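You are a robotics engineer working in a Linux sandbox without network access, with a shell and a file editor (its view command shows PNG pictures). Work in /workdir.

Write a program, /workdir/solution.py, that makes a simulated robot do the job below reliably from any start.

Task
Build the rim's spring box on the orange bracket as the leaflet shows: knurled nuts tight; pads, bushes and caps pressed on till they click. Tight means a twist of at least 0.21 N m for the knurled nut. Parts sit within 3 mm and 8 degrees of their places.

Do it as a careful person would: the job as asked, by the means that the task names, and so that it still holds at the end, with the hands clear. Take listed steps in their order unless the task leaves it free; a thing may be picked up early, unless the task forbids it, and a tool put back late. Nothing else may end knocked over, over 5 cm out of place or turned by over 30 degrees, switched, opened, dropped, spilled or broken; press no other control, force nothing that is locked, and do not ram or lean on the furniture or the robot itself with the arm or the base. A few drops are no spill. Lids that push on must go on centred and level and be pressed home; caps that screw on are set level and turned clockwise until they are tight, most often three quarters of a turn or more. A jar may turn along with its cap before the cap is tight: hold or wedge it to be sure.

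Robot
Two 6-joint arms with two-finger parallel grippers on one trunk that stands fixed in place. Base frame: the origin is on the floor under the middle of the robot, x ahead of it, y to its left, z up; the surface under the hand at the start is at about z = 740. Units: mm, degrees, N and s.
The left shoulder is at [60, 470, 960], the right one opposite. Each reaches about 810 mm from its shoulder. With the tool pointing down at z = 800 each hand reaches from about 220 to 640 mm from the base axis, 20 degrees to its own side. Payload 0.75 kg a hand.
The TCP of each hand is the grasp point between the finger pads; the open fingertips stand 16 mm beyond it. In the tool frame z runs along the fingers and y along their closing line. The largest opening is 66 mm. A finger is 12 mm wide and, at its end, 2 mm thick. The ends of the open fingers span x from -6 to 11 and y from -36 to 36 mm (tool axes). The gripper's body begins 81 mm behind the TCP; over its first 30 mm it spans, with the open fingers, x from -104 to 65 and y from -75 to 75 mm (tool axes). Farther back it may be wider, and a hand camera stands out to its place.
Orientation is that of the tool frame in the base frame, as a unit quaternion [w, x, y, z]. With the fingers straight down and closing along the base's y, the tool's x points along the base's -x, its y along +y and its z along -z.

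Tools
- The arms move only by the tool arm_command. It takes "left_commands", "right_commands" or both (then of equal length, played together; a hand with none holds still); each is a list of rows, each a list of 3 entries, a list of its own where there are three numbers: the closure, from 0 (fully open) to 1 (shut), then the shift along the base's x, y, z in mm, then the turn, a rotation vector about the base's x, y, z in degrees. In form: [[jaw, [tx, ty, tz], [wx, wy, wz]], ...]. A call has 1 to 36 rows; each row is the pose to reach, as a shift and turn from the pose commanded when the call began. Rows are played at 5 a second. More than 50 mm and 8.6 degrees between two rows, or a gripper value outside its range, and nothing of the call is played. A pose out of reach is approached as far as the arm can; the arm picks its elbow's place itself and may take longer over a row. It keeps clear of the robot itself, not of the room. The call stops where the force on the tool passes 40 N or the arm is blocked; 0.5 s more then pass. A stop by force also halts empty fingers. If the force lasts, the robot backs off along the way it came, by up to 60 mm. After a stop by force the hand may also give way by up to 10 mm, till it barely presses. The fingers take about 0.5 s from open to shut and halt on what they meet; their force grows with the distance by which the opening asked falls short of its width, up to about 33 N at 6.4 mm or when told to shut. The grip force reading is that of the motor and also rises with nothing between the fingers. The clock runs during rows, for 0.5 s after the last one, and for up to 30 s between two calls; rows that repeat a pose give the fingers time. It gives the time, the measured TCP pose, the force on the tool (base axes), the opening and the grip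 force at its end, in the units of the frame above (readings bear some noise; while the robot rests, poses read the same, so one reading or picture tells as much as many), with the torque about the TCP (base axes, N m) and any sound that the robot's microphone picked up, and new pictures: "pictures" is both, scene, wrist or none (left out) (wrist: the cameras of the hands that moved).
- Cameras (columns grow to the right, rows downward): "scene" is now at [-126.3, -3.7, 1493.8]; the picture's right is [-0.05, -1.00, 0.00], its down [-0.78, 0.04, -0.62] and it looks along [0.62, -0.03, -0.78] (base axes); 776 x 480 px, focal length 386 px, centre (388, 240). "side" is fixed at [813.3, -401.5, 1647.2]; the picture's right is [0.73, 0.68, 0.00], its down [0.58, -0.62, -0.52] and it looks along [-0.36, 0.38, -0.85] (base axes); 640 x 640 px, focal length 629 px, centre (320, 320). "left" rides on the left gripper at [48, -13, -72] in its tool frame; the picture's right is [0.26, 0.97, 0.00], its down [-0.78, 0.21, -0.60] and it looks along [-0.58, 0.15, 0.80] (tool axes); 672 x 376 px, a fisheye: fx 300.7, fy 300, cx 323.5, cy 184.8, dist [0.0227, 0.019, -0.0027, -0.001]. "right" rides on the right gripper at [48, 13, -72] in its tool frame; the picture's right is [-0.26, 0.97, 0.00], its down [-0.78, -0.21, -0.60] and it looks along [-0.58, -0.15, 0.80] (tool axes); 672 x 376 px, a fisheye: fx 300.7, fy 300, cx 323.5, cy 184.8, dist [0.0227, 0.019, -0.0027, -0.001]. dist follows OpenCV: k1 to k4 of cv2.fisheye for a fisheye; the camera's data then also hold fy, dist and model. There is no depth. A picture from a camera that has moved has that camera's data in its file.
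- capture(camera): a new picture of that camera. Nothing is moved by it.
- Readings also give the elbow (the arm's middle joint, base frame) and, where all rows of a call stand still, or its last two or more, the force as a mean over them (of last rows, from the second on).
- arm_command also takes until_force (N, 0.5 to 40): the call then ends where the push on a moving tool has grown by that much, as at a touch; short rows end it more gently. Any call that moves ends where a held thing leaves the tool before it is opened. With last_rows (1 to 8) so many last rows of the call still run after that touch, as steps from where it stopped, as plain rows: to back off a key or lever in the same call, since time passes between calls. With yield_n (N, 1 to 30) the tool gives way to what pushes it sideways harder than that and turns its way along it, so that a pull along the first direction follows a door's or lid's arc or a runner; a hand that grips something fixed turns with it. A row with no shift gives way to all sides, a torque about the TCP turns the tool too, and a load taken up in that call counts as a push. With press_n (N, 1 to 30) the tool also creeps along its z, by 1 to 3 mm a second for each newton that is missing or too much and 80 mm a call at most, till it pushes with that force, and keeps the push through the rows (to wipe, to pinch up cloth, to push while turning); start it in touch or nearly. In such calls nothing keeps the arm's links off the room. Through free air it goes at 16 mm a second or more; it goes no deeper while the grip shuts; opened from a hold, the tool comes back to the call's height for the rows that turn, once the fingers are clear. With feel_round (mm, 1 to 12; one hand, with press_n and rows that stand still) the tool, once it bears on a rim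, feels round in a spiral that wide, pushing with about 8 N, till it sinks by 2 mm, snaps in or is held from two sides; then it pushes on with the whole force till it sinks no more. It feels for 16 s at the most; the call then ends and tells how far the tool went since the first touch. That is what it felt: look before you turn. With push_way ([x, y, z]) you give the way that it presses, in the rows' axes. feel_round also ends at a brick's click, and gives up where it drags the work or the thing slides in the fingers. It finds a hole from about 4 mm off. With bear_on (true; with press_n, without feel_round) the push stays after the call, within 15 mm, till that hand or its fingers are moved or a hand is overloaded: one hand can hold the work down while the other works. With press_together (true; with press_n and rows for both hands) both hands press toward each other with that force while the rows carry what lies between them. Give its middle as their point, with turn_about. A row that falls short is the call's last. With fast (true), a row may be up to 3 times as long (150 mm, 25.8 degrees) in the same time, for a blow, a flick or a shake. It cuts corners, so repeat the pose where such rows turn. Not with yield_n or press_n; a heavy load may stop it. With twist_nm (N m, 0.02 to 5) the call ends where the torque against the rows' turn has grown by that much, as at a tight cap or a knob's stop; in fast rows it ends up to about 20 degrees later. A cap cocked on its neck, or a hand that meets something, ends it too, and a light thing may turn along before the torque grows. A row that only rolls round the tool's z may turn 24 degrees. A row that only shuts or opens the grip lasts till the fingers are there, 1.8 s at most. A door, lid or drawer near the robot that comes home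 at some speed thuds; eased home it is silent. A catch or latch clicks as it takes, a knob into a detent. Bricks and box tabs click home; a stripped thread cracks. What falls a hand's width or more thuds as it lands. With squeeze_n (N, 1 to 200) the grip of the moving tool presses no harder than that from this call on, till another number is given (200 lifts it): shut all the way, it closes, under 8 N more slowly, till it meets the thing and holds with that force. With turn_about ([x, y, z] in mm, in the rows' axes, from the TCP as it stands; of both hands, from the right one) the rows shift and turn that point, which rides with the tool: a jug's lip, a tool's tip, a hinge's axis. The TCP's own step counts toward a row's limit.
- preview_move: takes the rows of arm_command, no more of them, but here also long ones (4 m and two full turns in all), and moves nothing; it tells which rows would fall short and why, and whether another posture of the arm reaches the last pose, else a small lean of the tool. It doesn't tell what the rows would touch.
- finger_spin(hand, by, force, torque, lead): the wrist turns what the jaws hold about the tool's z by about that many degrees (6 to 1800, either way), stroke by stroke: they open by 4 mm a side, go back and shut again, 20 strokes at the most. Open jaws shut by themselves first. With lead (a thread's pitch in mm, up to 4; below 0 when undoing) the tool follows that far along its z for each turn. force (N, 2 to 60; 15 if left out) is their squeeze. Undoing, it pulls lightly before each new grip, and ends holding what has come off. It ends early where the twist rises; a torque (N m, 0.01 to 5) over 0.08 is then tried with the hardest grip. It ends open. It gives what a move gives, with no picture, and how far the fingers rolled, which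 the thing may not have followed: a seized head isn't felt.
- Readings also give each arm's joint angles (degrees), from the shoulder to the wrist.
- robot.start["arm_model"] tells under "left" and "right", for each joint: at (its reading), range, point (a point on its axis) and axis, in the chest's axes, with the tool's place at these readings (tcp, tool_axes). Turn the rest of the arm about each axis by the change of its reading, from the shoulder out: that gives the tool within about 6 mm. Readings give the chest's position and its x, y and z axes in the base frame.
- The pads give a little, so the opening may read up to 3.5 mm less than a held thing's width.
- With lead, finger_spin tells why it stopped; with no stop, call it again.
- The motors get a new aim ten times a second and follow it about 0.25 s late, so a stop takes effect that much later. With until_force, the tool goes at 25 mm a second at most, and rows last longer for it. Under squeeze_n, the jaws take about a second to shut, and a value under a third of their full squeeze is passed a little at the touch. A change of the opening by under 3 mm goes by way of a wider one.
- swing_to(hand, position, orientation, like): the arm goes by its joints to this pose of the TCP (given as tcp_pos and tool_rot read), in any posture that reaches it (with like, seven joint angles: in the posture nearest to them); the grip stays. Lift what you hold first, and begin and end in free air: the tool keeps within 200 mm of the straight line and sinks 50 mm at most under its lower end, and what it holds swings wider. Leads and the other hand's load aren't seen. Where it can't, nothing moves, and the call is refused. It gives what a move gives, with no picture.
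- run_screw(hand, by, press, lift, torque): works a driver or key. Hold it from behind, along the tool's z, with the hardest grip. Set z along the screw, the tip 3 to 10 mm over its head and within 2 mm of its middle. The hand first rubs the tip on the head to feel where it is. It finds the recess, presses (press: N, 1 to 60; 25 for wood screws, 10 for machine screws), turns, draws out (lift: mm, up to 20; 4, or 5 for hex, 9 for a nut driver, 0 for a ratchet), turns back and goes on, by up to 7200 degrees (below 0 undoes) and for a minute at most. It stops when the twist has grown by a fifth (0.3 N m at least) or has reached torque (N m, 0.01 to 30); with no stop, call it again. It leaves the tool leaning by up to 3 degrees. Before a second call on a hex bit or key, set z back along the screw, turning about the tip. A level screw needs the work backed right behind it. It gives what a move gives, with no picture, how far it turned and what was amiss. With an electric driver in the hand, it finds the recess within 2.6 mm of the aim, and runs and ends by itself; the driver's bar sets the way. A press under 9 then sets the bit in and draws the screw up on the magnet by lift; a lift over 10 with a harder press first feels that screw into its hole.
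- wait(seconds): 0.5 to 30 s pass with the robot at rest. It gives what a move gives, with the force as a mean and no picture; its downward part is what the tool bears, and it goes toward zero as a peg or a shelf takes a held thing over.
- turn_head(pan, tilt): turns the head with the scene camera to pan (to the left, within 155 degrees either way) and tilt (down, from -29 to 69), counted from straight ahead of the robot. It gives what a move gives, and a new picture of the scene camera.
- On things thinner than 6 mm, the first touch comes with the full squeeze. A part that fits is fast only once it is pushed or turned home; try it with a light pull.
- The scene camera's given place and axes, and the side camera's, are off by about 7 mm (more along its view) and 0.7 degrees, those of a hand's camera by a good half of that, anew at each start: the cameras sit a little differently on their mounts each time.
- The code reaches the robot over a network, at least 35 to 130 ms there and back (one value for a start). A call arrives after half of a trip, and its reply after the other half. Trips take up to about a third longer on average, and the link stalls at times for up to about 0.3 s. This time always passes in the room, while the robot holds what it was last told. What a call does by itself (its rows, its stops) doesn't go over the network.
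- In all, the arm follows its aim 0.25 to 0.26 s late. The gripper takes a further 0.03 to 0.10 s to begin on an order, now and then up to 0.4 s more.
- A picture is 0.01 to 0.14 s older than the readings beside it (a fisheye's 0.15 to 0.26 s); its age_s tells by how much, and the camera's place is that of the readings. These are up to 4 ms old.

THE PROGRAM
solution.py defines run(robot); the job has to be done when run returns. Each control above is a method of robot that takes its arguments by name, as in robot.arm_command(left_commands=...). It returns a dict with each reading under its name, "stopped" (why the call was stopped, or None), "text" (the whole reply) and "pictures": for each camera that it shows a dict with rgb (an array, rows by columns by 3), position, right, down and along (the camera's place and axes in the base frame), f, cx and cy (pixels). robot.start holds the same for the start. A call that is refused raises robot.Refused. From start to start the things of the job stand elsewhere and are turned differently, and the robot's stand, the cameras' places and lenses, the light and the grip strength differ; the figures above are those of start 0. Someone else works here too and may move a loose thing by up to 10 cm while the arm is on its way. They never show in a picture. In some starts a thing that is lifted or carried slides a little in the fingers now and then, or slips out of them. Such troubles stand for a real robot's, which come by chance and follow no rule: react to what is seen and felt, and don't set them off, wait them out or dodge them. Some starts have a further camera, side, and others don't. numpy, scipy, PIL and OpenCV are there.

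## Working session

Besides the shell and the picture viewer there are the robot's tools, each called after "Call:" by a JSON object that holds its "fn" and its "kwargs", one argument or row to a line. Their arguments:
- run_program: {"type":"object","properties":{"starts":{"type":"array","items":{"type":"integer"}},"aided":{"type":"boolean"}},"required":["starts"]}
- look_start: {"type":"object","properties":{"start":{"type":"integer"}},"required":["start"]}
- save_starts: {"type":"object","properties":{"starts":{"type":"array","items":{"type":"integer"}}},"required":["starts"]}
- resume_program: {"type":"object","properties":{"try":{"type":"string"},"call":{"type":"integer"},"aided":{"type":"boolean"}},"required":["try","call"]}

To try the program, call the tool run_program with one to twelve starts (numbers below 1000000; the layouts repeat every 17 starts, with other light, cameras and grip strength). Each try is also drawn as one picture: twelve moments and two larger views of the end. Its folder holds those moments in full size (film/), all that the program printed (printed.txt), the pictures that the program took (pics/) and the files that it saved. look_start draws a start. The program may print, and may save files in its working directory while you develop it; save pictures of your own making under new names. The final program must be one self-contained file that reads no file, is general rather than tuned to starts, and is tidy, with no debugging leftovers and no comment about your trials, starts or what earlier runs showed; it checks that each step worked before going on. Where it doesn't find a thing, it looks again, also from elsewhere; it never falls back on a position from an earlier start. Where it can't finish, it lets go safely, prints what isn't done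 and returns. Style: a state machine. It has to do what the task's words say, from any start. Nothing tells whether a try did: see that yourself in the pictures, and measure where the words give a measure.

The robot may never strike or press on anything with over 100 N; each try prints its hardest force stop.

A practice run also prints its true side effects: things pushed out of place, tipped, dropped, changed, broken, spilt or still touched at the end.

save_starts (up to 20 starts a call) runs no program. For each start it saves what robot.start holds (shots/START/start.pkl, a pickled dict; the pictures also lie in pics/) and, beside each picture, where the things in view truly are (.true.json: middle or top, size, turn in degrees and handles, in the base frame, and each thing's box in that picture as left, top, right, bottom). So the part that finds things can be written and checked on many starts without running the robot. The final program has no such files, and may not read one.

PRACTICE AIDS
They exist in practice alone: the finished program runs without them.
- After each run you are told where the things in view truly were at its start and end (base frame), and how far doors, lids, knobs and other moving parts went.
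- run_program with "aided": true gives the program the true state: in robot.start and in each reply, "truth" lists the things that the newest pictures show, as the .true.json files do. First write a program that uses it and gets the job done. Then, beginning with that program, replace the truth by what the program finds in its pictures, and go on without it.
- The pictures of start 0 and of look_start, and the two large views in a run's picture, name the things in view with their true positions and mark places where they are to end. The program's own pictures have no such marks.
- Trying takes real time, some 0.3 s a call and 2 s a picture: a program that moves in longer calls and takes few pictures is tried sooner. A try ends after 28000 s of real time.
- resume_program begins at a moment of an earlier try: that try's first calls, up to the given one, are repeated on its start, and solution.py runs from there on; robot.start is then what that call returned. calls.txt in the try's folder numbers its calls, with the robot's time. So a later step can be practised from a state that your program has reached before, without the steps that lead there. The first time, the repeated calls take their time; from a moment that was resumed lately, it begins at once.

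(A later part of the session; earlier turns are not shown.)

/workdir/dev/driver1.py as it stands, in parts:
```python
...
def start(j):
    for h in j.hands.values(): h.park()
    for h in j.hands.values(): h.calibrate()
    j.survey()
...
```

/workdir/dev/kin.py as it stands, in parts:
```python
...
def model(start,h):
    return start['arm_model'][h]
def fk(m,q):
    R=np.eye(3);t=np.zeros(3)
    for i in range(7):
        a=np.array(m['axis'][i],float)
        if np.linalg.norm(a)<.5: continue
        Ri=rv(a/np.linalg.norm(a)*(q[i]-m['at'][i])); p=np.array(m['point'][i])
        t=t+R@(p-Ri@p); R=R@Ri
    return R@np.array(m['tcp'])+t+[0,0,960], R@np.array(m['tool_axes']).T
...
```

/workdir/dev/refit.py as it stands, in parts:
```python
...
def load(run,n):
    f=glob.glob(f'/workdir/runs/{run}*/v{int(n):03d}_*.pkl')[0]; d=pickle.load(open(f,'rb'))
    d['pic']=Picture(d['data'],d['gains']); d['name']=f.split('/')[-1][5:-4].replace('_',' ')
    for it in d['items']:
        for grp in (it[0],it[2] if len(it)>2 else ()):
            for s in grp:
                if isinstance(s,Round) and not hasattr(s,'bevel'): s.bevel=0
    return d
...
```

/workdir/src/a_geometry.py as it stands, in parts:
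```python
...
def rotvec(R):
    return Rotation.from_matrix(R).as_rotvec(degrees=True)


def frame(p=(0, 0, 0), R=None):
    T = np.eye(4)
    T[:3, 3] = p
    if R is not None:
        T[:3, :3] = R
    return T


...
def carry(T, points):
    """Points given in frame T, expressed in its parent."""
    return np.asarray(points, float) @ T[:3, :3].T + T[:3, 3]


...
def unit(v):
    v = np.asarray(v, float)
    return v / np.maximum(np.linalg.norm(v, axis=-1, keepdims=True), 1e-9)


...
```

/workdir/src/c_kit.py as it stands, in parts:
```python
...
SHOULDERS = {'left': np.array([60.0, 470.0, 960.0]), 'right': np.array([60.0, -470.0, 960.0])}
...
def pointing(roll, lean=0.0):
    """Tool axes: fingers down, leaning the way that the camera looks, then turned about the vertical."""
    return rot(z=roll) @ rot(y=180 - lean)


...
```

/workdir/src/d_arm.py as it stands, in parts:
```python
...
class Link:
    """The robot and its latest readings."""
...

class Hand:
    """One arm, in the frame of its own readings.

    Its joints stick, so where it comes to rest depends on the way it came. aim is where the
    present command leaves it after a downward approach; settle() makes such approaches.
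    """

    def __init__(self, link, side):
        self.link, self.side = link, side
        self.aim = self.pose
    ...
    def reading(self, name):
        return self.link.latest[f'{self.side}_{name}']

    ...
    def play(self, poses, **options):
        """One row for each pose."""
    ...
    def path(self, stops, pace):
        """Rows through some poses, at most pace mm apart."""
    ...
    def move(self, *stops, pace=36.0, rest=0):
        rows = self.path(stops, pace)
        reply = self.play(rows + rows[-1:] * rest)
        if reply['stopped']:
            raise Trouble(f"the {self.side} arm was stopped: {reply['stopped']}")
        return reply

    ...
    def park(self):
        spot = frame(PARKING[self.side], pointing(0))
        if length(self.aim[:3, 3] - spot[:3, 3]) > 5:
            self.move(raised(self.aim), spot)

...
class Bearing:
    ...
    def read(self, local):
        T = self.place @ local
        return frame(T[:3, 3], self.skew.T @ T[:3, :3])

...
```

Call:
{"fn": "resume_program", "kwargs": {
  "try": "012_start0",
  "call": 117
}}

```text
start 0: the program ran to its end; ended at 195 s after 34 calls; force stops 0; side effects: sb pad1 is still touched; sb pad1 does not stay where it was left; picture: runs/013_start0/film.png
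truly, at the start (base frame, mm): rim bracket middle [587.0, 13.0, 794.0], turned -82.0 degrees; rocker plate middle [647.0, 245.0, 754.0], turned -95.0 degrees; hinge pin middle [671.0, -267.0, 770.0], turned 0.0 degrees; spring cup middle [471.0, 290.0, 757.0], turned -117.0 degrees; coil spring middle [574.0, -196.0, 774.0], turned -99.0 degrees; spring keeper middle [559.0, -295.0, 758.0], turned -99.0 degrees; keeper washer middle [521.0, -188.0, 761.0], turned -99.0 degrees; spring cup middle [448.0, 245.0, 757.0], turned -117.0 degrees; coil spring middle [566.0, -245.0, 774.0], turned -29.0 degrees; spring keeper middle [551.0, -344.0, 758.0], turned -99.0 degrees; keeper washer middle [514.0, -238.0, 761.0], turned -99.0 degrees; pin cap middle [670.0, -147.0, 770.0], turned 0.0 degrees; bump pad middle [447.0, 358.0, 760.0], turned -117.0 degrees; mounting bush middle [402.0, 269.0, 759.0], turned -117.0 degrees; knurled nut middle [507.0, -287.0, 758.0], turned -99.0 degrees; thread cap middle [463.0, -230.0, 759.0], turned -99.0 degrees
truly, at the end (base frame, mm): rim bracket middle [287.0, 30.0, 794.0], turned -90.0 degrees; rocker plate middle [647.0, 245.0, 754.0], turned -95.0 degrees; hinge pin middle [671.0, -267.0, 770.0], turned 0.0 degrees; spring cup middle [470.0, 289.0, 757.0], turned -117.0 degrees; coil spring middle [574.0, -196.0, 774.0], turned -99.0 degrees; spring keeper middle [559.0, -295.0, 758.0], turned -99.0 degrees; keeper washer middle [521.0, -188.0, 761.0], turned -99.0 degrees; spring cup middle [448.0, 244.0, 757.0], turned -117.0 degrees; coil spring middle [566.0, -245.0, 774.0], turned -29.0 degrees; spring keeper middle [551.0, -344.0, 758.0], turned -99.0 degrees; keeper washer middle [514.0, -238.0, 761.0], turned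 -99.0 degrees; pin cap middle [670.0, -147.0, 770.0], turned 0.0 degrees; bump pad middle [447.0, 357.0, 760.0], turned -117.0 degrees; mounting bush middle [332.0, -44.0, 748.0], turned -125.0 degrees; knurled nut middle [507.0, -287.0, 758.0], turned -99.0 degrees; thread cap middle [463.0, -230.0, 759.0], turned -99.0 degrees
 [348.4  61.2 781.6] [  47.9   44.6    0.    77.6   19.7   62.3 -109. ] [ 0.9 -1.4 -1.8] [-0.1 -0.1  0.1]
up [347.5  61.9 781.8] [  47.9   44.6    0.    77.6   19.7   62.6 -108.8] [ 1.3 -1.7 -2.5] [-0.1 -0.1  0. ]
up [346.8  62.6 782.2] [  47.9   44.6    0.    77.6   19.7   63.  -108.6] [ 1.6 -2.2 -3.8] [-0.1 -0.1  0.1]
up [346.2  63.2 783.3] [  47.9   44.4    0.    77.6   19.6   63.3 -108.4] [ 0.7 -1.6 -2.2] [-0.1 -0.1  0.1]
up [346.3  63.2 787.2] [  47.9   44.     0.    77.6   19.6   63.7 -108.4] [ 1.7 -0.4 -3.1] [-0.2 -0.1  0.1]
up [346.5  63.  789.5] [  47.9   43.9    0.    77.3   19.5   64.2 -108.2] [ 1.1 -1.  -4.2] [-0.2 -0.1  0.1]
up [346.8  62.7 793.2] [  47.9   43.5    0.    77.2   19.4   64.6 -108.1] [ 1.1 -0.2 -4. ] [-0.1 -0.1  0.1]
up [346.6  62.7 795.6] [  47.9   43.3    0.    77.1   19.4   64.9 -107.9] [ 1.2 -0.9 -3.3] [-0.1 -0.1  0.1]
up [346.7  62.5 798.1] [  47.9   43.1    0.    77.    19.3   65.2 -107.8] [ 0.7 -1.4 -3.7] [-0.1 -0.1  0.1]
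up [346.6  62.6 801.2] [  47.9   42.8    0.    76.9   19.2   65.7 -107.7] [ 0.8 -0.2 -4.6] [-0.1 -0.1  0. ]
up [346.8  62.4 804.1] [  47.9   42.5    0.    76.8   19.2   66.  -107.5] [-0.3  0.5 -3.9] [-0.1 -0.1  0.1]
down [347.   62.2 804.4] [  48.    42.5    0.    76.8   19.2   65.9 -107.5] [ 3.7 -4.4 -3.2] [ 0.1  0.1 -0. ]
down [348.   61.5 804.3] [  48.    42.5    0.    76.8   19.2   65.6 -107.5] [ 2.4 -3.2 -1.8] [ 0.1  0.1 -0. ]
down [348.9  60.5 804.2] [  48.    42.4    0.    76.8   19.2   65.2 -107.7] [ 3.2 -3.4 -0.6] [ 0.1  0.1 -0.1]
down [349.7  59.5 804.2] [  48.    42.4    0.    76.8   19.2   64.8 -107.8] [ 2.4 -2.6 -1.3] [ 0.1  0.1 -0. ]
down [350.5  59.2 804. ] [  48.    42.4    0.    76.8   19.2   64.5 -107.9] [ 2.5 -3.5  0.6] [ 0.1  0.1 -0.1]
down [351.4  58.4 803.8] [  48.    42.4    0.    76.9   19.3   64.2 -108.1] [ 0.5 -1.   2.4] [ 0.1  0.1 -0.1]
down [351.6  57.9 802. ] [  48.    42.6    0.    76.9   19.3   63.9 -108.2] [ 0.2 -0.1  1.5] [ 0.1  0.1 -0.1]
down [351.5  58.3 798.6] [  48.    43.     0.    76.9   19.3   63.6 -108.3] [-0.3 -0.1  1.3] [ 0.2  0.1 -0.1]
down [351.4  57.8 796.5] [  48.    43.2    0.    76.9   19.4   63.3 -108.4] [0.4 0.6 2.1] [ 0.2  0.1 -0.1]
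down [351.6  57.8 793.6] [  48.    43.6    0.    76.9   19.5   63.  -108.5] [-0.5  0.6  2.9] [ 0.2  0.1 -0.1]
down [351.7  57.6 790.6] [  48.    43.9    0.    77.    19.5   62.5 -108.6] [0.2 0.5 1.1] [ 0.2  0.1 -0.1]
down [351.8  57.4 788.2] [  48.    44.1    0.    77.    19.6   62.2 -108.7] [ 0.7 -1.1  2.9] [ 0.1  0.  -0.1]
```

```bash
cd /workdir && head -12 runs/013_start0/printed.txt
```

```text
0 [349.2  61.5 787.4] [  47.9   43.8    0.    77.8   19.5   62.6 -108.8] [-4.   4.   1.9] [ 0.1  0.1 -0.1]
{'stopped': <class 'NoneType'>, 'text': <class 'str'>, 'time': <class 'float'>, 'left_tcp_pos': <class 'list'>, 'left_tool_rot': <class 'list'>, 'left_force': <class 'list'>, 'left_torque': <class 'list'>, 'left_finger_gap': <class 'float'>, 'left_gripper_force': <class 'float'>, 'left_joint angles': <class 'list'>, 'left_elbow': <class 'list'>, 'right_tcp_pos': <class 'list'>, 'right_tool_rot': <class 'list'>, 'right_force': <class 'list'>, 'right_torque': <class 'list'>, 'right_finger_gap': <class 'float'>, 'right_gripper_force': <class 'float'>, 'right_joint angles': <class 'list'>, 'right_elbow': <class 'list'>, 'chest position': <class 'list'>, 'chest axes': <class 'list'>, 'head pan, tilt': <class 'list'>, 'taken': <class 'str'>, 'pictures': <class 'dict'>, 'arm_model': <class 'dict'>}
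down [349.8  60.9 786.5] [  47.9   43.9    0.    77.7   19.6   62.3 -108.8] [-2.4  4.1  1.5] [ 0.1  0.1 -0.1]
down [349.5  60.8 784.6] [  47.9   44.2    0.    77.7   19.6   62.1 -108.8] [-2.6  3.2  1.7] [ 0.2  0.1 -0.1]
down [349.9  60.3 784.5] [  47.9   44.2    0.    77.7   19.7   61.9 -108.9] [-0.9  1.9  2.4] [ 0.1  0.1 -0.1]
down [349.8  60.6 783. ] [  47.9   44.4    0.    77.7   19.7   61.9 -109. ] [-2.   2.4  2. ] [ 0.2  0.1 -0.1]
down [350.   60.1 781.5] [  47.9   44.6    0.    77.7   19.7   61.7 -109.1] [-1.2  2.4  1.7] [ 0.1  0.1 -0.1]
down [350.1  60.  781.2] [  47.9   44.6    0.    77.7   19.7   61.6 -109.1] [-1.7  3.4  4.1] [ 0.2  0.1 -0.1]
up [350.1  59.9 781.2] [  47.9   44.6    0.    77.7   19.7   61.6 -109.1] [-2.2  2.2  2.3] [ 0.  -0.1  0. ]
up [349.8  60.2 781.3] [  47.9   44.6    0.    77.7   19.7   61.8 -109.1] [-2.2  2.4 -0.3] [-0.1 -0.1  0. ]
up [348.9  60.8 781.4] [  47.9   44.6    0.    77.6   19.7   62.1 -109.1] [-3.3  2.4 -1.5] [-0.1 -0.1  0.1]
up [348.4  61.2 781.6] [  47.9   44.6    0.    77.6   19.7   62.3 -109. ] [ 0.9 -1.4 -1.8] [-0.1 -0.1  0.1]
```

```bash
cd /workdir && cat > /tmp/am.py <<'EOF'
import sys; sys.path.insert(0,'/workdir/dev')
from kin import *
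np.set_printoptions(precision=2,suppress=True,linewidth=200)
st=pickle.load(open('/workdir/shots/0/start.pkl','rb'))
m=st['arm_model']['left']
for k,v in m.items(): print(k,v)
print(fk(m,[47.9,43.8,0,77.8,19.5,62.6,-108.8])[0],[349.2,61.5,787.4])
print(fk(m,[48,42.5,0,76.8,19.2,65.9,-107.5])[0],[347,62.2,804.4])
print(fk(st['arm_model']['right'],[37.2, 61.4, 0.0, 11.4, -16.8, 83.0, 34.9])[0])
EOF
python3 /tmp/am.py; sed -n 1,66p dev/base.py | grep -n "def ik" -A22
```

```text
at [50.01, 6.27, 0.0, 77.03, 0.12, 97.43, 49.8]
range [[-175.0, 175.0], [-104.0, 70.0], [0.0, 0.0], [2.0, 178.0], [-175.0, 175.0], [-105.0, 126.0], [-175.0, 175.0]]
point [[60.0, 470.0, -48.0], [60.0, 470.0, 0.0], [60.0, 470.0, 0.0], [119.1, 399.6, 291.7], [246.8, 247.4, 315.0], [310.6, 171.3, 326.7], [309.6, 172.2, 222.0]]
axis [[0.0, 0.0, -1.0], [0.7661, 0.6427, 0.0], [0.0, 0.0, 0.0], [0.7661, 0.6427, 0.0], [-0.6383, 0.7609, -0.1167], [0.7663, 0.6425, -0.0021], [0.0098, -0.0084, 0.9999]]
slides [False, False, False, False, False, False, False]
tcp [308.7, 173.0, 127.0]
tool_axes [[-1.0, 0.003, 0.009], [0.0031, 1.0, 0.0084], [-0.009, 0.0084, -0.9999]]
[349.21  61.71 787.61] [349.2, 61.5, 787.4]
[346.74  62.02 804.1 ] [347, 62.2, 804.4]
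[ 618.69 -117.87  965.9 ]
37:def ik(h,p,R):
38-    w=np.array(p)-L3*R[:,2]-SH[h]
39-    a=np.arctan2(w[1],w[0]); r=np.hypot(w[0],w[1]); D=np.hypot(r,w[2])
40-    c=(D*D-L1*L1-L2*L2)/(2*L1*L2)
41-    if abs(c)>1: return None
42-    e=np.arccos(c); q4=e+A1
43-    q2=np.arctan2(r,w[2])-np.arctan2(L2*np.sin(e),L1+L2*np.cos(e))-A1
44-    M=(rv([0,0,np.degrees(a)])@rv([0,np.degrees(q2+q4),0])).T@R
45-    q5=np.arctan2(M[1,2],M[0,2]); q6=np.arccos(np.clip(M[2,2],-1,1)); q7=np.arctan2(M[2,1],-M[2,0])
46-    s=-1 if h=='left' else 1
47-    return np.degrees([s*a,q2,0,q4,s*q5,q6,s*q7]),D
48-def radial(h,p):
49-    d=np.array(p)-SH[h]; return np.degrees(np.arctan2(d[1],d[0]))
50-class C(B):
51-    """tracks the commanded pose"""
52-    def __init__(s,robot):
53-        B.__init__(s,robot); s.cmd={h:s.pose(h) for h in SH}
54-    def to(s,h,p,R=None,quiet=False,**kw):
55-        p0,R0=s.cmd[h]
56-        if R is None: R=R0
57-        p=np.array(p,float)
58-        s.rel(h,p-p0,vr(R@R0.T),**kw); s.cmd[h]=(p,R)
59-        p0,R0=s.pose(h)
```

```bash
cd /workdir && python3 - <<'EOF'
s=open('src/d_arm.py').read()
s=s.replace('''class Hand:
''','''def offset_of(goal, T):
    """Shift and turn, in the parent's axes, that take T to goal."""
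    return np.r_[goal[:3, 3] - T[:3, 3], rotvec(goal[:3, :3] @ T[:3, :3].T)]


class Chain:
    """An arm's six joints, from the model that the robot gives."""

    def __init__(self, model, chest):
        self.used = np.linalg.norm(model['axis'], axis=1) > 0.5
        self.zero = np.array(model['at'])[self.used]
        self.points = np.array(model['point'])[self.used] + chest
        self.axes = unit(model['axis'])[self.used]
        axes = Rotation.from_matrix(np.transpose(model['tool_axes']))
        self.tool = frame(np.add(model['tcp'], chest), axes.as_matrix())

    def forward(self, angles):
        """The tool's pose, and its shift and turn for one degree of each joint."""
        turns = Rotation.from_rotvec(self.axes * (angles - self.zero)[:, None], degrees=True).as_matrix()
        T, points, axes = np.eye(4), [], []
        for point, axis, R in zip(self.points, self.axes, turns):
            points.append(carry(T, point))
            axes.append(T[:3, :3] @ axis)
            T = T @ frame(point - R @ point, R)
        T = T @ self.tool
        return T, np.c_[np.radians(np.cross(axes, T[:3, 3] - points)), axes].T

    def solve(self, goal, angles):
        """Joint angles, near those given, that put the tool at goal."""
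        for _ in range(12):
            T, slopes = self.forward(angles)
            step = np.linalg.solve(slopes.T @ slopes + 0.01 * np.eye(6), slopes.T @ offset_of(goal, T))
            angles = angles + step * min(1, 15 / max(np.abs(step).max(), 1e-9))
            if np.abs(step).max() < 0.003:
                break
        return angles


class Hand:
''',1)
open('src/d_arm.py','w').write(s)
EOF
cat > solution.py <<'EOF'
import sys; sys.path.insert(0,'/workdir/src')
from g_job import *
import pickle
def run(robot):
    link=Link(robot); data=[]
    H={s:Hand(link,s) for s in SHOULDERS}
    for h in H.values(): h.park()
    for side,h in H.items():
        ch=Chain(robot.start['arm_model'][side],robot.start['chest position']); sg=1 if side=='left' else -1
        for p,roll,lean in [((430,300*sg,920),0,0),((350,30*sg,930),-40*sg,0),((640,200*sg,930),-30*sg,25)]:
            h.move(frame(p,pointing(roll,lean)))
            q=np.array(h.reading('joint angles'))[ch.used]; c0=ch.solve(h.aim,q); last=np.zeros(6)
            def go(d,n,tag):
                nonlocal last
                r=h.play([ch.forward(c0+last+(d-last)*(k+1)/n)[0] for k in range(n)]); last=d
                q=np.array(h.reading('joint angles'))[ch.used]
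                data.append((side,p,tag,c0+d,q,ch.solve(h.pose,q),ch.forward(q)[1],np.array(h.reading('force')),np.array(h.reading('torque'))))
            D=np.array([2,-2.5,2,2,2,2.])
            go(D,3,'+'); go(-D,8,'-'); go(D,8,'+'); go(-D,2,'-fast'); go(D,2,'+fast')
            for k in range(1,13): go(D*(1-k*0.125),1,'step')
        h.park()
    pickle.dump(data,open('data.pkl','wb'))
EOF
```

```text
(no output)
```

Call:
{"fn": "run_program", "kwargs": {
  "starts": [0,1,2]
}}

```text
start 0: the program ran to its end; ended at 127 s after 112 calls; force stops 0; side effects: none; picture: runs/014_start0/film.png
truly, at the start (base frame, mm): rim bracket middle [587.0, 13.0, 794.0], turned -82.0 degrees; rocker plate middle [647.0, 245.0, 754.0], turned -95.0 degrees; hinge pin middle [671.0, -267.0, 770.0], turned 0.0 degrees; spring cup middle [471.0, 290.0, 757.0], turned -117.0 degrees; coil spring middle [574.0, -196.0, 774.0], turned -99.0 degrees; spring keeper middle [559.0, -295.0, 758.0], turned -99.0 degrees; keeper washer middle [521.0, -188.0, 761.0], turned -99.0 degrees; spring cup middle [448.0, 245.0, 757.0], turned -117.0 degrees; coil spring middle [566.0, -245.0, 774.0], turned -29.0 degrees; spring keeper middle [551.0, -344.0, 758.0], turned -99.0 degrees; keeper washer middle [514.0, -238.0, 761.0], turned -99.0 degrees; pin cap middle [670.0, -147.0, 770.0], turned 0.0 degrees; bump pad middle [447.0, 358.0, 760.0], turned -117.0 degrees; mounting bush middle [402.0, 269.0, 759.0], turned -117.0 degrees; knurled nut middle [507.0, -287.0, 758.0], turned -99.0 degrees; thread cap middle [463.0, -230.0, 759.0], turned -99.0 degrees
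truly, at the end (base frame, mm): rim bracket middle [587.0, 13.0, 794.0], turned -82.0 degrees; rocker plate middle [647.0, 245.0, 754.0], turned -95.0 degrees; hinge pin middle [671.0, -267.0, 770.0], turned 0.0 degrees; spring cup middle [471.0, 290.0, 757.0], turned -117.0 degrees; coil spring middle [574.0, -196.0, 774.0], turned -99.0 degrees; spring keeper middle [559.0, -295.0, 758.0], turned -99.0 degrees; keeper washer middle [521.0, -188.0, 761.0], turned -99.0 degrees; spring cup middle [448.0, 245.0, 757.0], turned -117.0 degrees; coil spring middle [566.0, -245.0, 774.0], turned -29.0 degrees; spring keeper middle [551.0, -344.0, 758.0], turned -99.0 degrees; keeper washer middle [514.0, -238.0, 761.0], turned -99.0 degrees; pin cap middle [670.0, -147.0, 770.0], turned 0.0 degrees; bump pad middle [447.0, 358.0, 760.0], turned -117.0 degrees; mounting bush middle [402.0, 269.0, 759.0], turned -117.0 degrees; knurled nut middle [507.0, -287.0, 758.0], turned -99.0 degrees; thread cap middle [463.0, -230.0, 759.0], turned -99.0 degrees

start 1: the program ran to its end; ended at 123 s after 112 calls; force stops 0; side effects: none; picture: runs/014_start1/film.png
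truly, at the start (base frame, mm): rim bracket middle [576.0, 32.0, 794.0], turned -97.0 degrees; rocker plate middle [664.0, 211.0, 754.0], turned -83.0 degrees; hinge pin middle [658.0, -282.0, 770.0], turned -22.0 degrees; spring cup middle [486.0, 287.0, 757.0], turned -106.0 degrees; coil spring middle [545.0, -131.0, 774.0], turned -93.0 degrees; spring keeper middle [540.0, -231.0, 758.0], turned -93.0 degrees; keeper washer middle [492.0, -128.0, 761.0], turned -93.0 degrees; spring cup middle [472.0, 239.0, 757.0], turned -106.0 degrees; coil spring middle [542.0, -181.0, 774.0], turned -23.0 degrees; spring keeper middle [537.0, -281.0, 758.0], turned -93.0 degrees; keeper washer middle [489.0, -178.0, 761.0], turned -93.0 degrees; pin cap middle [703.0, -171.0, 770.0], turned -22.0 degrees; bump pad middle [450.0, 349.0, 760.0], turned -106.0 degrees; mounting bush middle [422.0, 253.0, 759.0], turned -106.0 degrees; knurled nut middle [487.0, -228.0, 758.0], turned -93.0 degrees; thread cap middle [437.0, -176.0, 759.0], turned -93.0 degrees
truly, at the end (base frame, mm): rim bracket middle [576.0, 32.0, 794.0], turned -97.0 degrees; rocker plate middle [664.0, 211.0, 754.0], turned -83.0 degrees; hinge pin middle [658.0, -282.0, 770.0], turned -22.0 degrees; spring cup middle [486.0, 287.0, 757.0], turned -106.0 degrees; coil spring middle [545.0, -131.0, 774.0], turned -93.0 degrees; spring keeper middle [540.0, -231.0, 758.0], turned -93.0 degrees; keeper washer middle [492.0, -128.0, 761.0], turned -93.0 degrees; spring cup middle [472.0, 239.0, 757.0], turned -106.0 degrees; coil spring middle [542.0, -181.0, 774.0], turned -23.0 degrees; spring keeper middle [537.0, -281.0, 758.0], turned -93.0 degrees; keeper washer middle [489.0, -178.0, 761.0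], turned -93.0 degrees; pin cap middle [703.0, -171.0, 770.0], turned -22.0 degrees; bump pad middle [450.0, 349.0, 760.0], turned -106.0 degrees; mounting bush middle [422.0, 253.0, 759.0], turned -106.0 degrees; knurled nut middle [487.0, -228.0, 758.0], turned -93.0 degrees; thread cap middle [437.0, -176.0, 759.0], turned -93.0 degrees

start 2: the program ran to its end; ended at 122 s after 112 calls; force stops 0; side effects: none; picture: runs/014_start2/film.png
truly, at the start (base frame, mm): rim bracket middle [532.0, -4.0, 794.0], turned -78.0 degrees; rocker plate middle [666.0, 257.0, 754.0], turned -58.0 degrees; hinge pin middle [695.0, -197.0, 770.0], turned 12.0 degrees; spring cup middle [492.0, 307.0, 757.0], turned -86.0 degrees; coil spring middle [511.0, -158.0, 774.0], turned -89.0 degrees; spring keeper middle [514.0, -258.0, 758.0], turned -89.0 degrees; keeper washer middle [458.0, -160.0, 761.0], turned -89.0 degrees; spring cup middle [495.0, 257.0, 757.0], turned -86.0 degrees; coil spring middle [512.0, -208.0, 774.0], turned -19.0 degrees; spring keeper middle [515.0, -308.0, 758.0], turned -89.0 degrees; keeper washer middle [459.0, -210.0, 761.0], turned -89.0 degrees; pin cap middle [671.0, -79.0, 770.0], turned 12.0 degrees; bump pad middle [437.0, 353.0, 760.0], turned -86.0 degrees; mounting bush middle [443.0, 253.0, 759.0], turned -86.0 degrees; knurled nut middle [461.0, -260.0, 758.0], turned -89.0 degrees; thread cap middle [408.0, -211.0, 759.0], turned -89.0 degrees
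truly, at the end (base frame, mm): rim bracket middle [532.0, -4.0, 794.0], turned -78.0 degrees; rocker plate middle [666.0, 257.0, 754.0], turned -58.0 degrees; hinge pin middle [695.0, -197.0, 770.0], turned 12.0 degrees; spring cup middle [492.0, 307.0, 757.0], turned -86.0 degrees; coil spring middle [511.0, -158.0, 774.0], turned -89.0 degrees; spring keeper middle [514.0, -258.0, 758.0], turned -89.0 degrees; keeper washer middle [458.0, -160.0, 761.0], turned -89.0 degrees; spring cup middle [495.0, 257.0, 757.0], turned -86.0 degrees; coil spring middle [512.0, -208.0, 774.0], turned -19.0 degrees; spring keeper middle [515.0, -308.0, 758.0], turned -89.0 degrees; keeper washer middle [459.0, -210.0, 761.0], turned -89.0 degrees; pin cap middle [671.0, -79.0, 770.0], turned 12.0 degrees; bump pad middle [437.0, 353.0, 760.0], turned -86.0 degrees; mounting bush middle [443.0, 253.0, 759.0], turned -86.0 degrees; knurled nut middle [461.0, -260.0, 758.0], turned -89.0 degrees; thread cap middle [408.0, -211.0, 759.0], turned -89.0 degrees
```

```bash
cd /workdir && cat > /tmp/an.py <<'EOF'
import pickle,numpy as np
np.set_printoptions(precision=2,suppress=True,linewidth=200)
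for s in (0,1,2):
    D=pickle.load(open(f'/workdir/runs/014_start{s}/data.pkl','rb'))
    for b in range(0,len(D),17):
        B=D[b:b+17]; e=[d[3]-d[5] for d in B]; sg=np.array([1,-1,1,1,1,1])
        tau=[d[6].T@np.r_[d[7],np.radians(d[8]*1000)]*57.3/1000 for d in B]
        E=np.array(e);Tq=np.array(tau); K=[np.polyfit(E[:,i],Tq[:,i],1)[0] for i in range(6)]
        print(s,B[0][0][0],B[0][1][0],'half',sg*(e[2]-e[1])/2,'fast',sg*(e[4]-e[3])/2,'mid',(e[2]+e[1])/2,'K',np.array(K))
D=pickle.load(open(f'/workdir/runs/014_start0/data.pkl','rb'))
for d in D[17+4:34]: print(d[2],d[5]-D[21][5],d[3]-d[5])
EOF
python3 /tmp/an.py
```

```text
0 l 430 half [-0.    0.67  0.42  0.46  0.2  -0.15] fast [-0.03  0.65  0.43  0.34  0.22  0.14] mid [ 0.28  0.22 -0.76 -0.45  0.19  0.49] K [ 0.26  0.22 -3.9  -0.3  -2.87  0.  ]
0 l 350 half [-0.02  0.73  0.21  0.35  0.45  0.05] fast [-0.13  0.98  0.68  0.43  0.24  0.13] mid [ 0.15 -0.57 -0.33 -0.59 -0.15  0.22] K [-0.38  0.4  -3.61 -0.2  -4.6  -0.14]
0 l 640 half [0.09 0.94 0.23 0.2  0.23 0.09] fast [-0.28  1.14  0.75  0.47  0.2  -0.05] mid [ 0.27 -0.4  -1.32 -1.27  0.14  0.75] K [ 0.32 -0.07 -2.29 -0.18 -3.23  0.02]
0 r 430 half [ 0.13  0.83  0.65  0.24 -0.2  -0.06] fast [0.22 0.68 0.31 0.25 0.28 0.31] mid [ 0.23  0.31 -0.36 -0.6  -0.17  0.37] K [-0.32 -0.1  -3.41 -0.16 -2.63 -0.07]
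0 r 350 half [0.03 0.89 0.52 0.38 0.22 0.15] fast [-0.05  1.07  0.75  0.34  0.2   0.07] mid [ 0.35 -0.26 -0.44 -0.71 -0.05  0.34] K [ 0.44  0.4  -3.26 -0.25 -3.82 -0.03]
0 r 640 half [0.18 1.04 0.47 0.2  0.2  0.2 ] fast [-0.35  1.44  1.42  0.48 -0.15 -0.11] mid [ 0.37 -0.95  0.15 -1.37 -0.66  0.75] K [ 0.28  0.39 -1.5  -0.23 -1.   -0.04]
1 l 430 half [0.08 0.7  0.53 0.23 0.08 0.03] fast [0.05 0.57 0.5  0.12 0.15 0.28] mid [ 0.07 -0.07 -0.34 -0.16 -0.04  0.15] K [-1.    0.08 -3.61 -0.14 -3.34 -0.05]
1 l 350 half [-0.03  1.01  0.78  0.46 -0.01  0.17] fast [-0.11  0.86  0.56  0.18  0.05  0.06] mid [ 0.16 -0.31 -0.79 -0.14  0.37  0.15] K [-0.64  0.46 -3.34 -0.4  -2.48 -0.06]
1 l 640 half [0.05 0.95 0.6  0.28 0.1  0.04] fast [-0.22  1.01  0.65  0.22  0.21  0.05] mid [ 0.25 -0.67 -0.8  -0.68  0.39  0.68] K [-1.16  0.45 -2.91 -0.15 -3.66 -0.06]
1 r 430 half [ 0.1   0.66  0.35  0.35  0.31 -0.02] fast [ 0.06  0.66  0.46  0.3   0.35 -0.04] mid [ 0.26  0.28 -0.35 -0.66 -0.44  0.32] K [-0.48  0.06 -3.73 -0.13 -2.64 -0.08]
1 r 350 half [0.09 0.78 0.23 0.29 0.46 0.3 ] fast [-0.21  1.04  0.72  0.38  0.1  -0.08] mid [ 0.29 -0.12 -0.75 -0.8   0.19  0.36] K [-1.3   0.15 -3.16 -0.11 -2.8  -0.02]
1 r 640 half [-0.07  1.07  0.59  0.57 -0.   -0.32] fast [-0.25  1.01  0.66  0.35  0.02 -0.08] mid [ 0.28 -0.88 -0.03 -1.16 -0.7   0.78] K [-0.43  0.29 -2.87  0.01 -2.99  0.02]
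2 l 430 half [-0.06  0.67  0.57  0.43 -0.01 -0.26] fast [-0.05  0.57  0.11  0.37  0.63 -0.16] mid [ 0.12  0.01 -0.23 -0.37 -0.23  0.35] K [ 0.37  0.01 -2.45 -0.24 -1.78  0.07]
2 l 350 half [ 0.13  0.99  0.91  0.26 -0.14  0.22] fast [-0.27  0.61  0.13  0.32  0.22 -0.08] mid [ 0.19 -0.33 -0.63 -0.44  0.3   0.08] K [-0.06  0.22 -2.61 -0.21 -0.36 -0.02]
2 l 640 half [0.05 0.95 0.31 0.09 0.43 0.05] fast [-0.09  1.    0.63  0.08  0.27  0.34] mid [ 0.35 -0.65 -0.78 -1.21  0.07  0.87] K [-0.62  0.24 -0.78 -0.12 -2.14 -0.04]
2 r 430 half [ 0.1   0.47  0.49  0.3   0.25 -0.17] fast [0.18 0.43 0.19 0.3  0.51 0.37] mid [ 0.57  0.37 -0.44 -0.76 -0.27  0.83] K [ 0.31  0.04 -3.73 -0.05 -2.58 -0.  ]
2 r 350 half [0.26 1.02 0.71 0.17 0.17 0.41] fast [-0.11  1.05  0.78  0.25  0.35  0.08] mid [ 0.26 -0.28 -0.64 -0.82  0.12  0.26] K [-0.59  0.76 -3.11 -0.31 -2.64 -0.05]
2 r 640 half [0.15 0.81 0.17 0.16 0.03 0.23] fast [-0.08  0.61 -0.3   0.12  0.93  0.14] mid [ 0.51 -0.94  0.08 -1.53 -0.96  1.1 ] K [-0.78  0.42 -1.32 -0.05 -1.66 -0.02]
+fast [0. 0. 0. 0. 0. 0.] [ 0.01 -1.36 -0.09 -0.01  0.44  0.24]
step [-0.22 -0.06  0.2   0.05  0.1   0.14] [-0.02 -0.99 -0.54 -0.31  0.08 -0.15]
step [-0.47 -0.07  0.22  0.14 -0.12 -0.35] [-0.02 -0.67 -0.8  -0.65  0.05  0.09]
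step [-0.94 -0.11  0.05  0.24 -0.11 -0.71] [ 0.2  -0.31 -0.88 -1.   -0.2   0.21]
step [-0.99 -0.04 -0.5  -0.26 -0.28 -0.71] [ 0.   -0.07 -0.59 -0.75 -0.28 -0.05]
step [-1.35 -0.01 -0.61 -0.53 -0.7  -1.04] [ 0.11  0.21 -0.72 -0.74 -0.11  0.04]
step [-1.59  0.32 -0.96 -0.69 -0.71 -1.27] [ 0.1   0.19 -0.63 -0.82 -0.35  0.01]
step [-1.75  0.45 -0.87 -1.13 -1.32 -1.6 ] [ 0.01  0.37 -0.97 -0.63  0.    0.09]
step [-2.09  0.9  -1.41 -1.21 -1.31 -1.82] [ 0.1   0.24 -0.68 -0.8  -0.25  0.07]
step [-2.17  1.03 -1.53 -1.62 -1.87 -1.96] [-0.07  0.42 -0.81 -0.64  0.06 -0.04]
step [-2.6   1.4  -1.57 -1.67 -1.88 -2.28] [ 0.1   0.36 -1.02 -0.84 -0.18  0.02]
step [-2.83  1.52 -1.48 -2.04 -2.4  -2.36] [ 0.09  0.55 -1.36 -0.72  0.08 -0.14]
step [-3.24  1.98 -1.93 -2.04 -2.4  -2.77] [ 0.25  0.41 -1.16 -0.97 -0.16  0.01]
```

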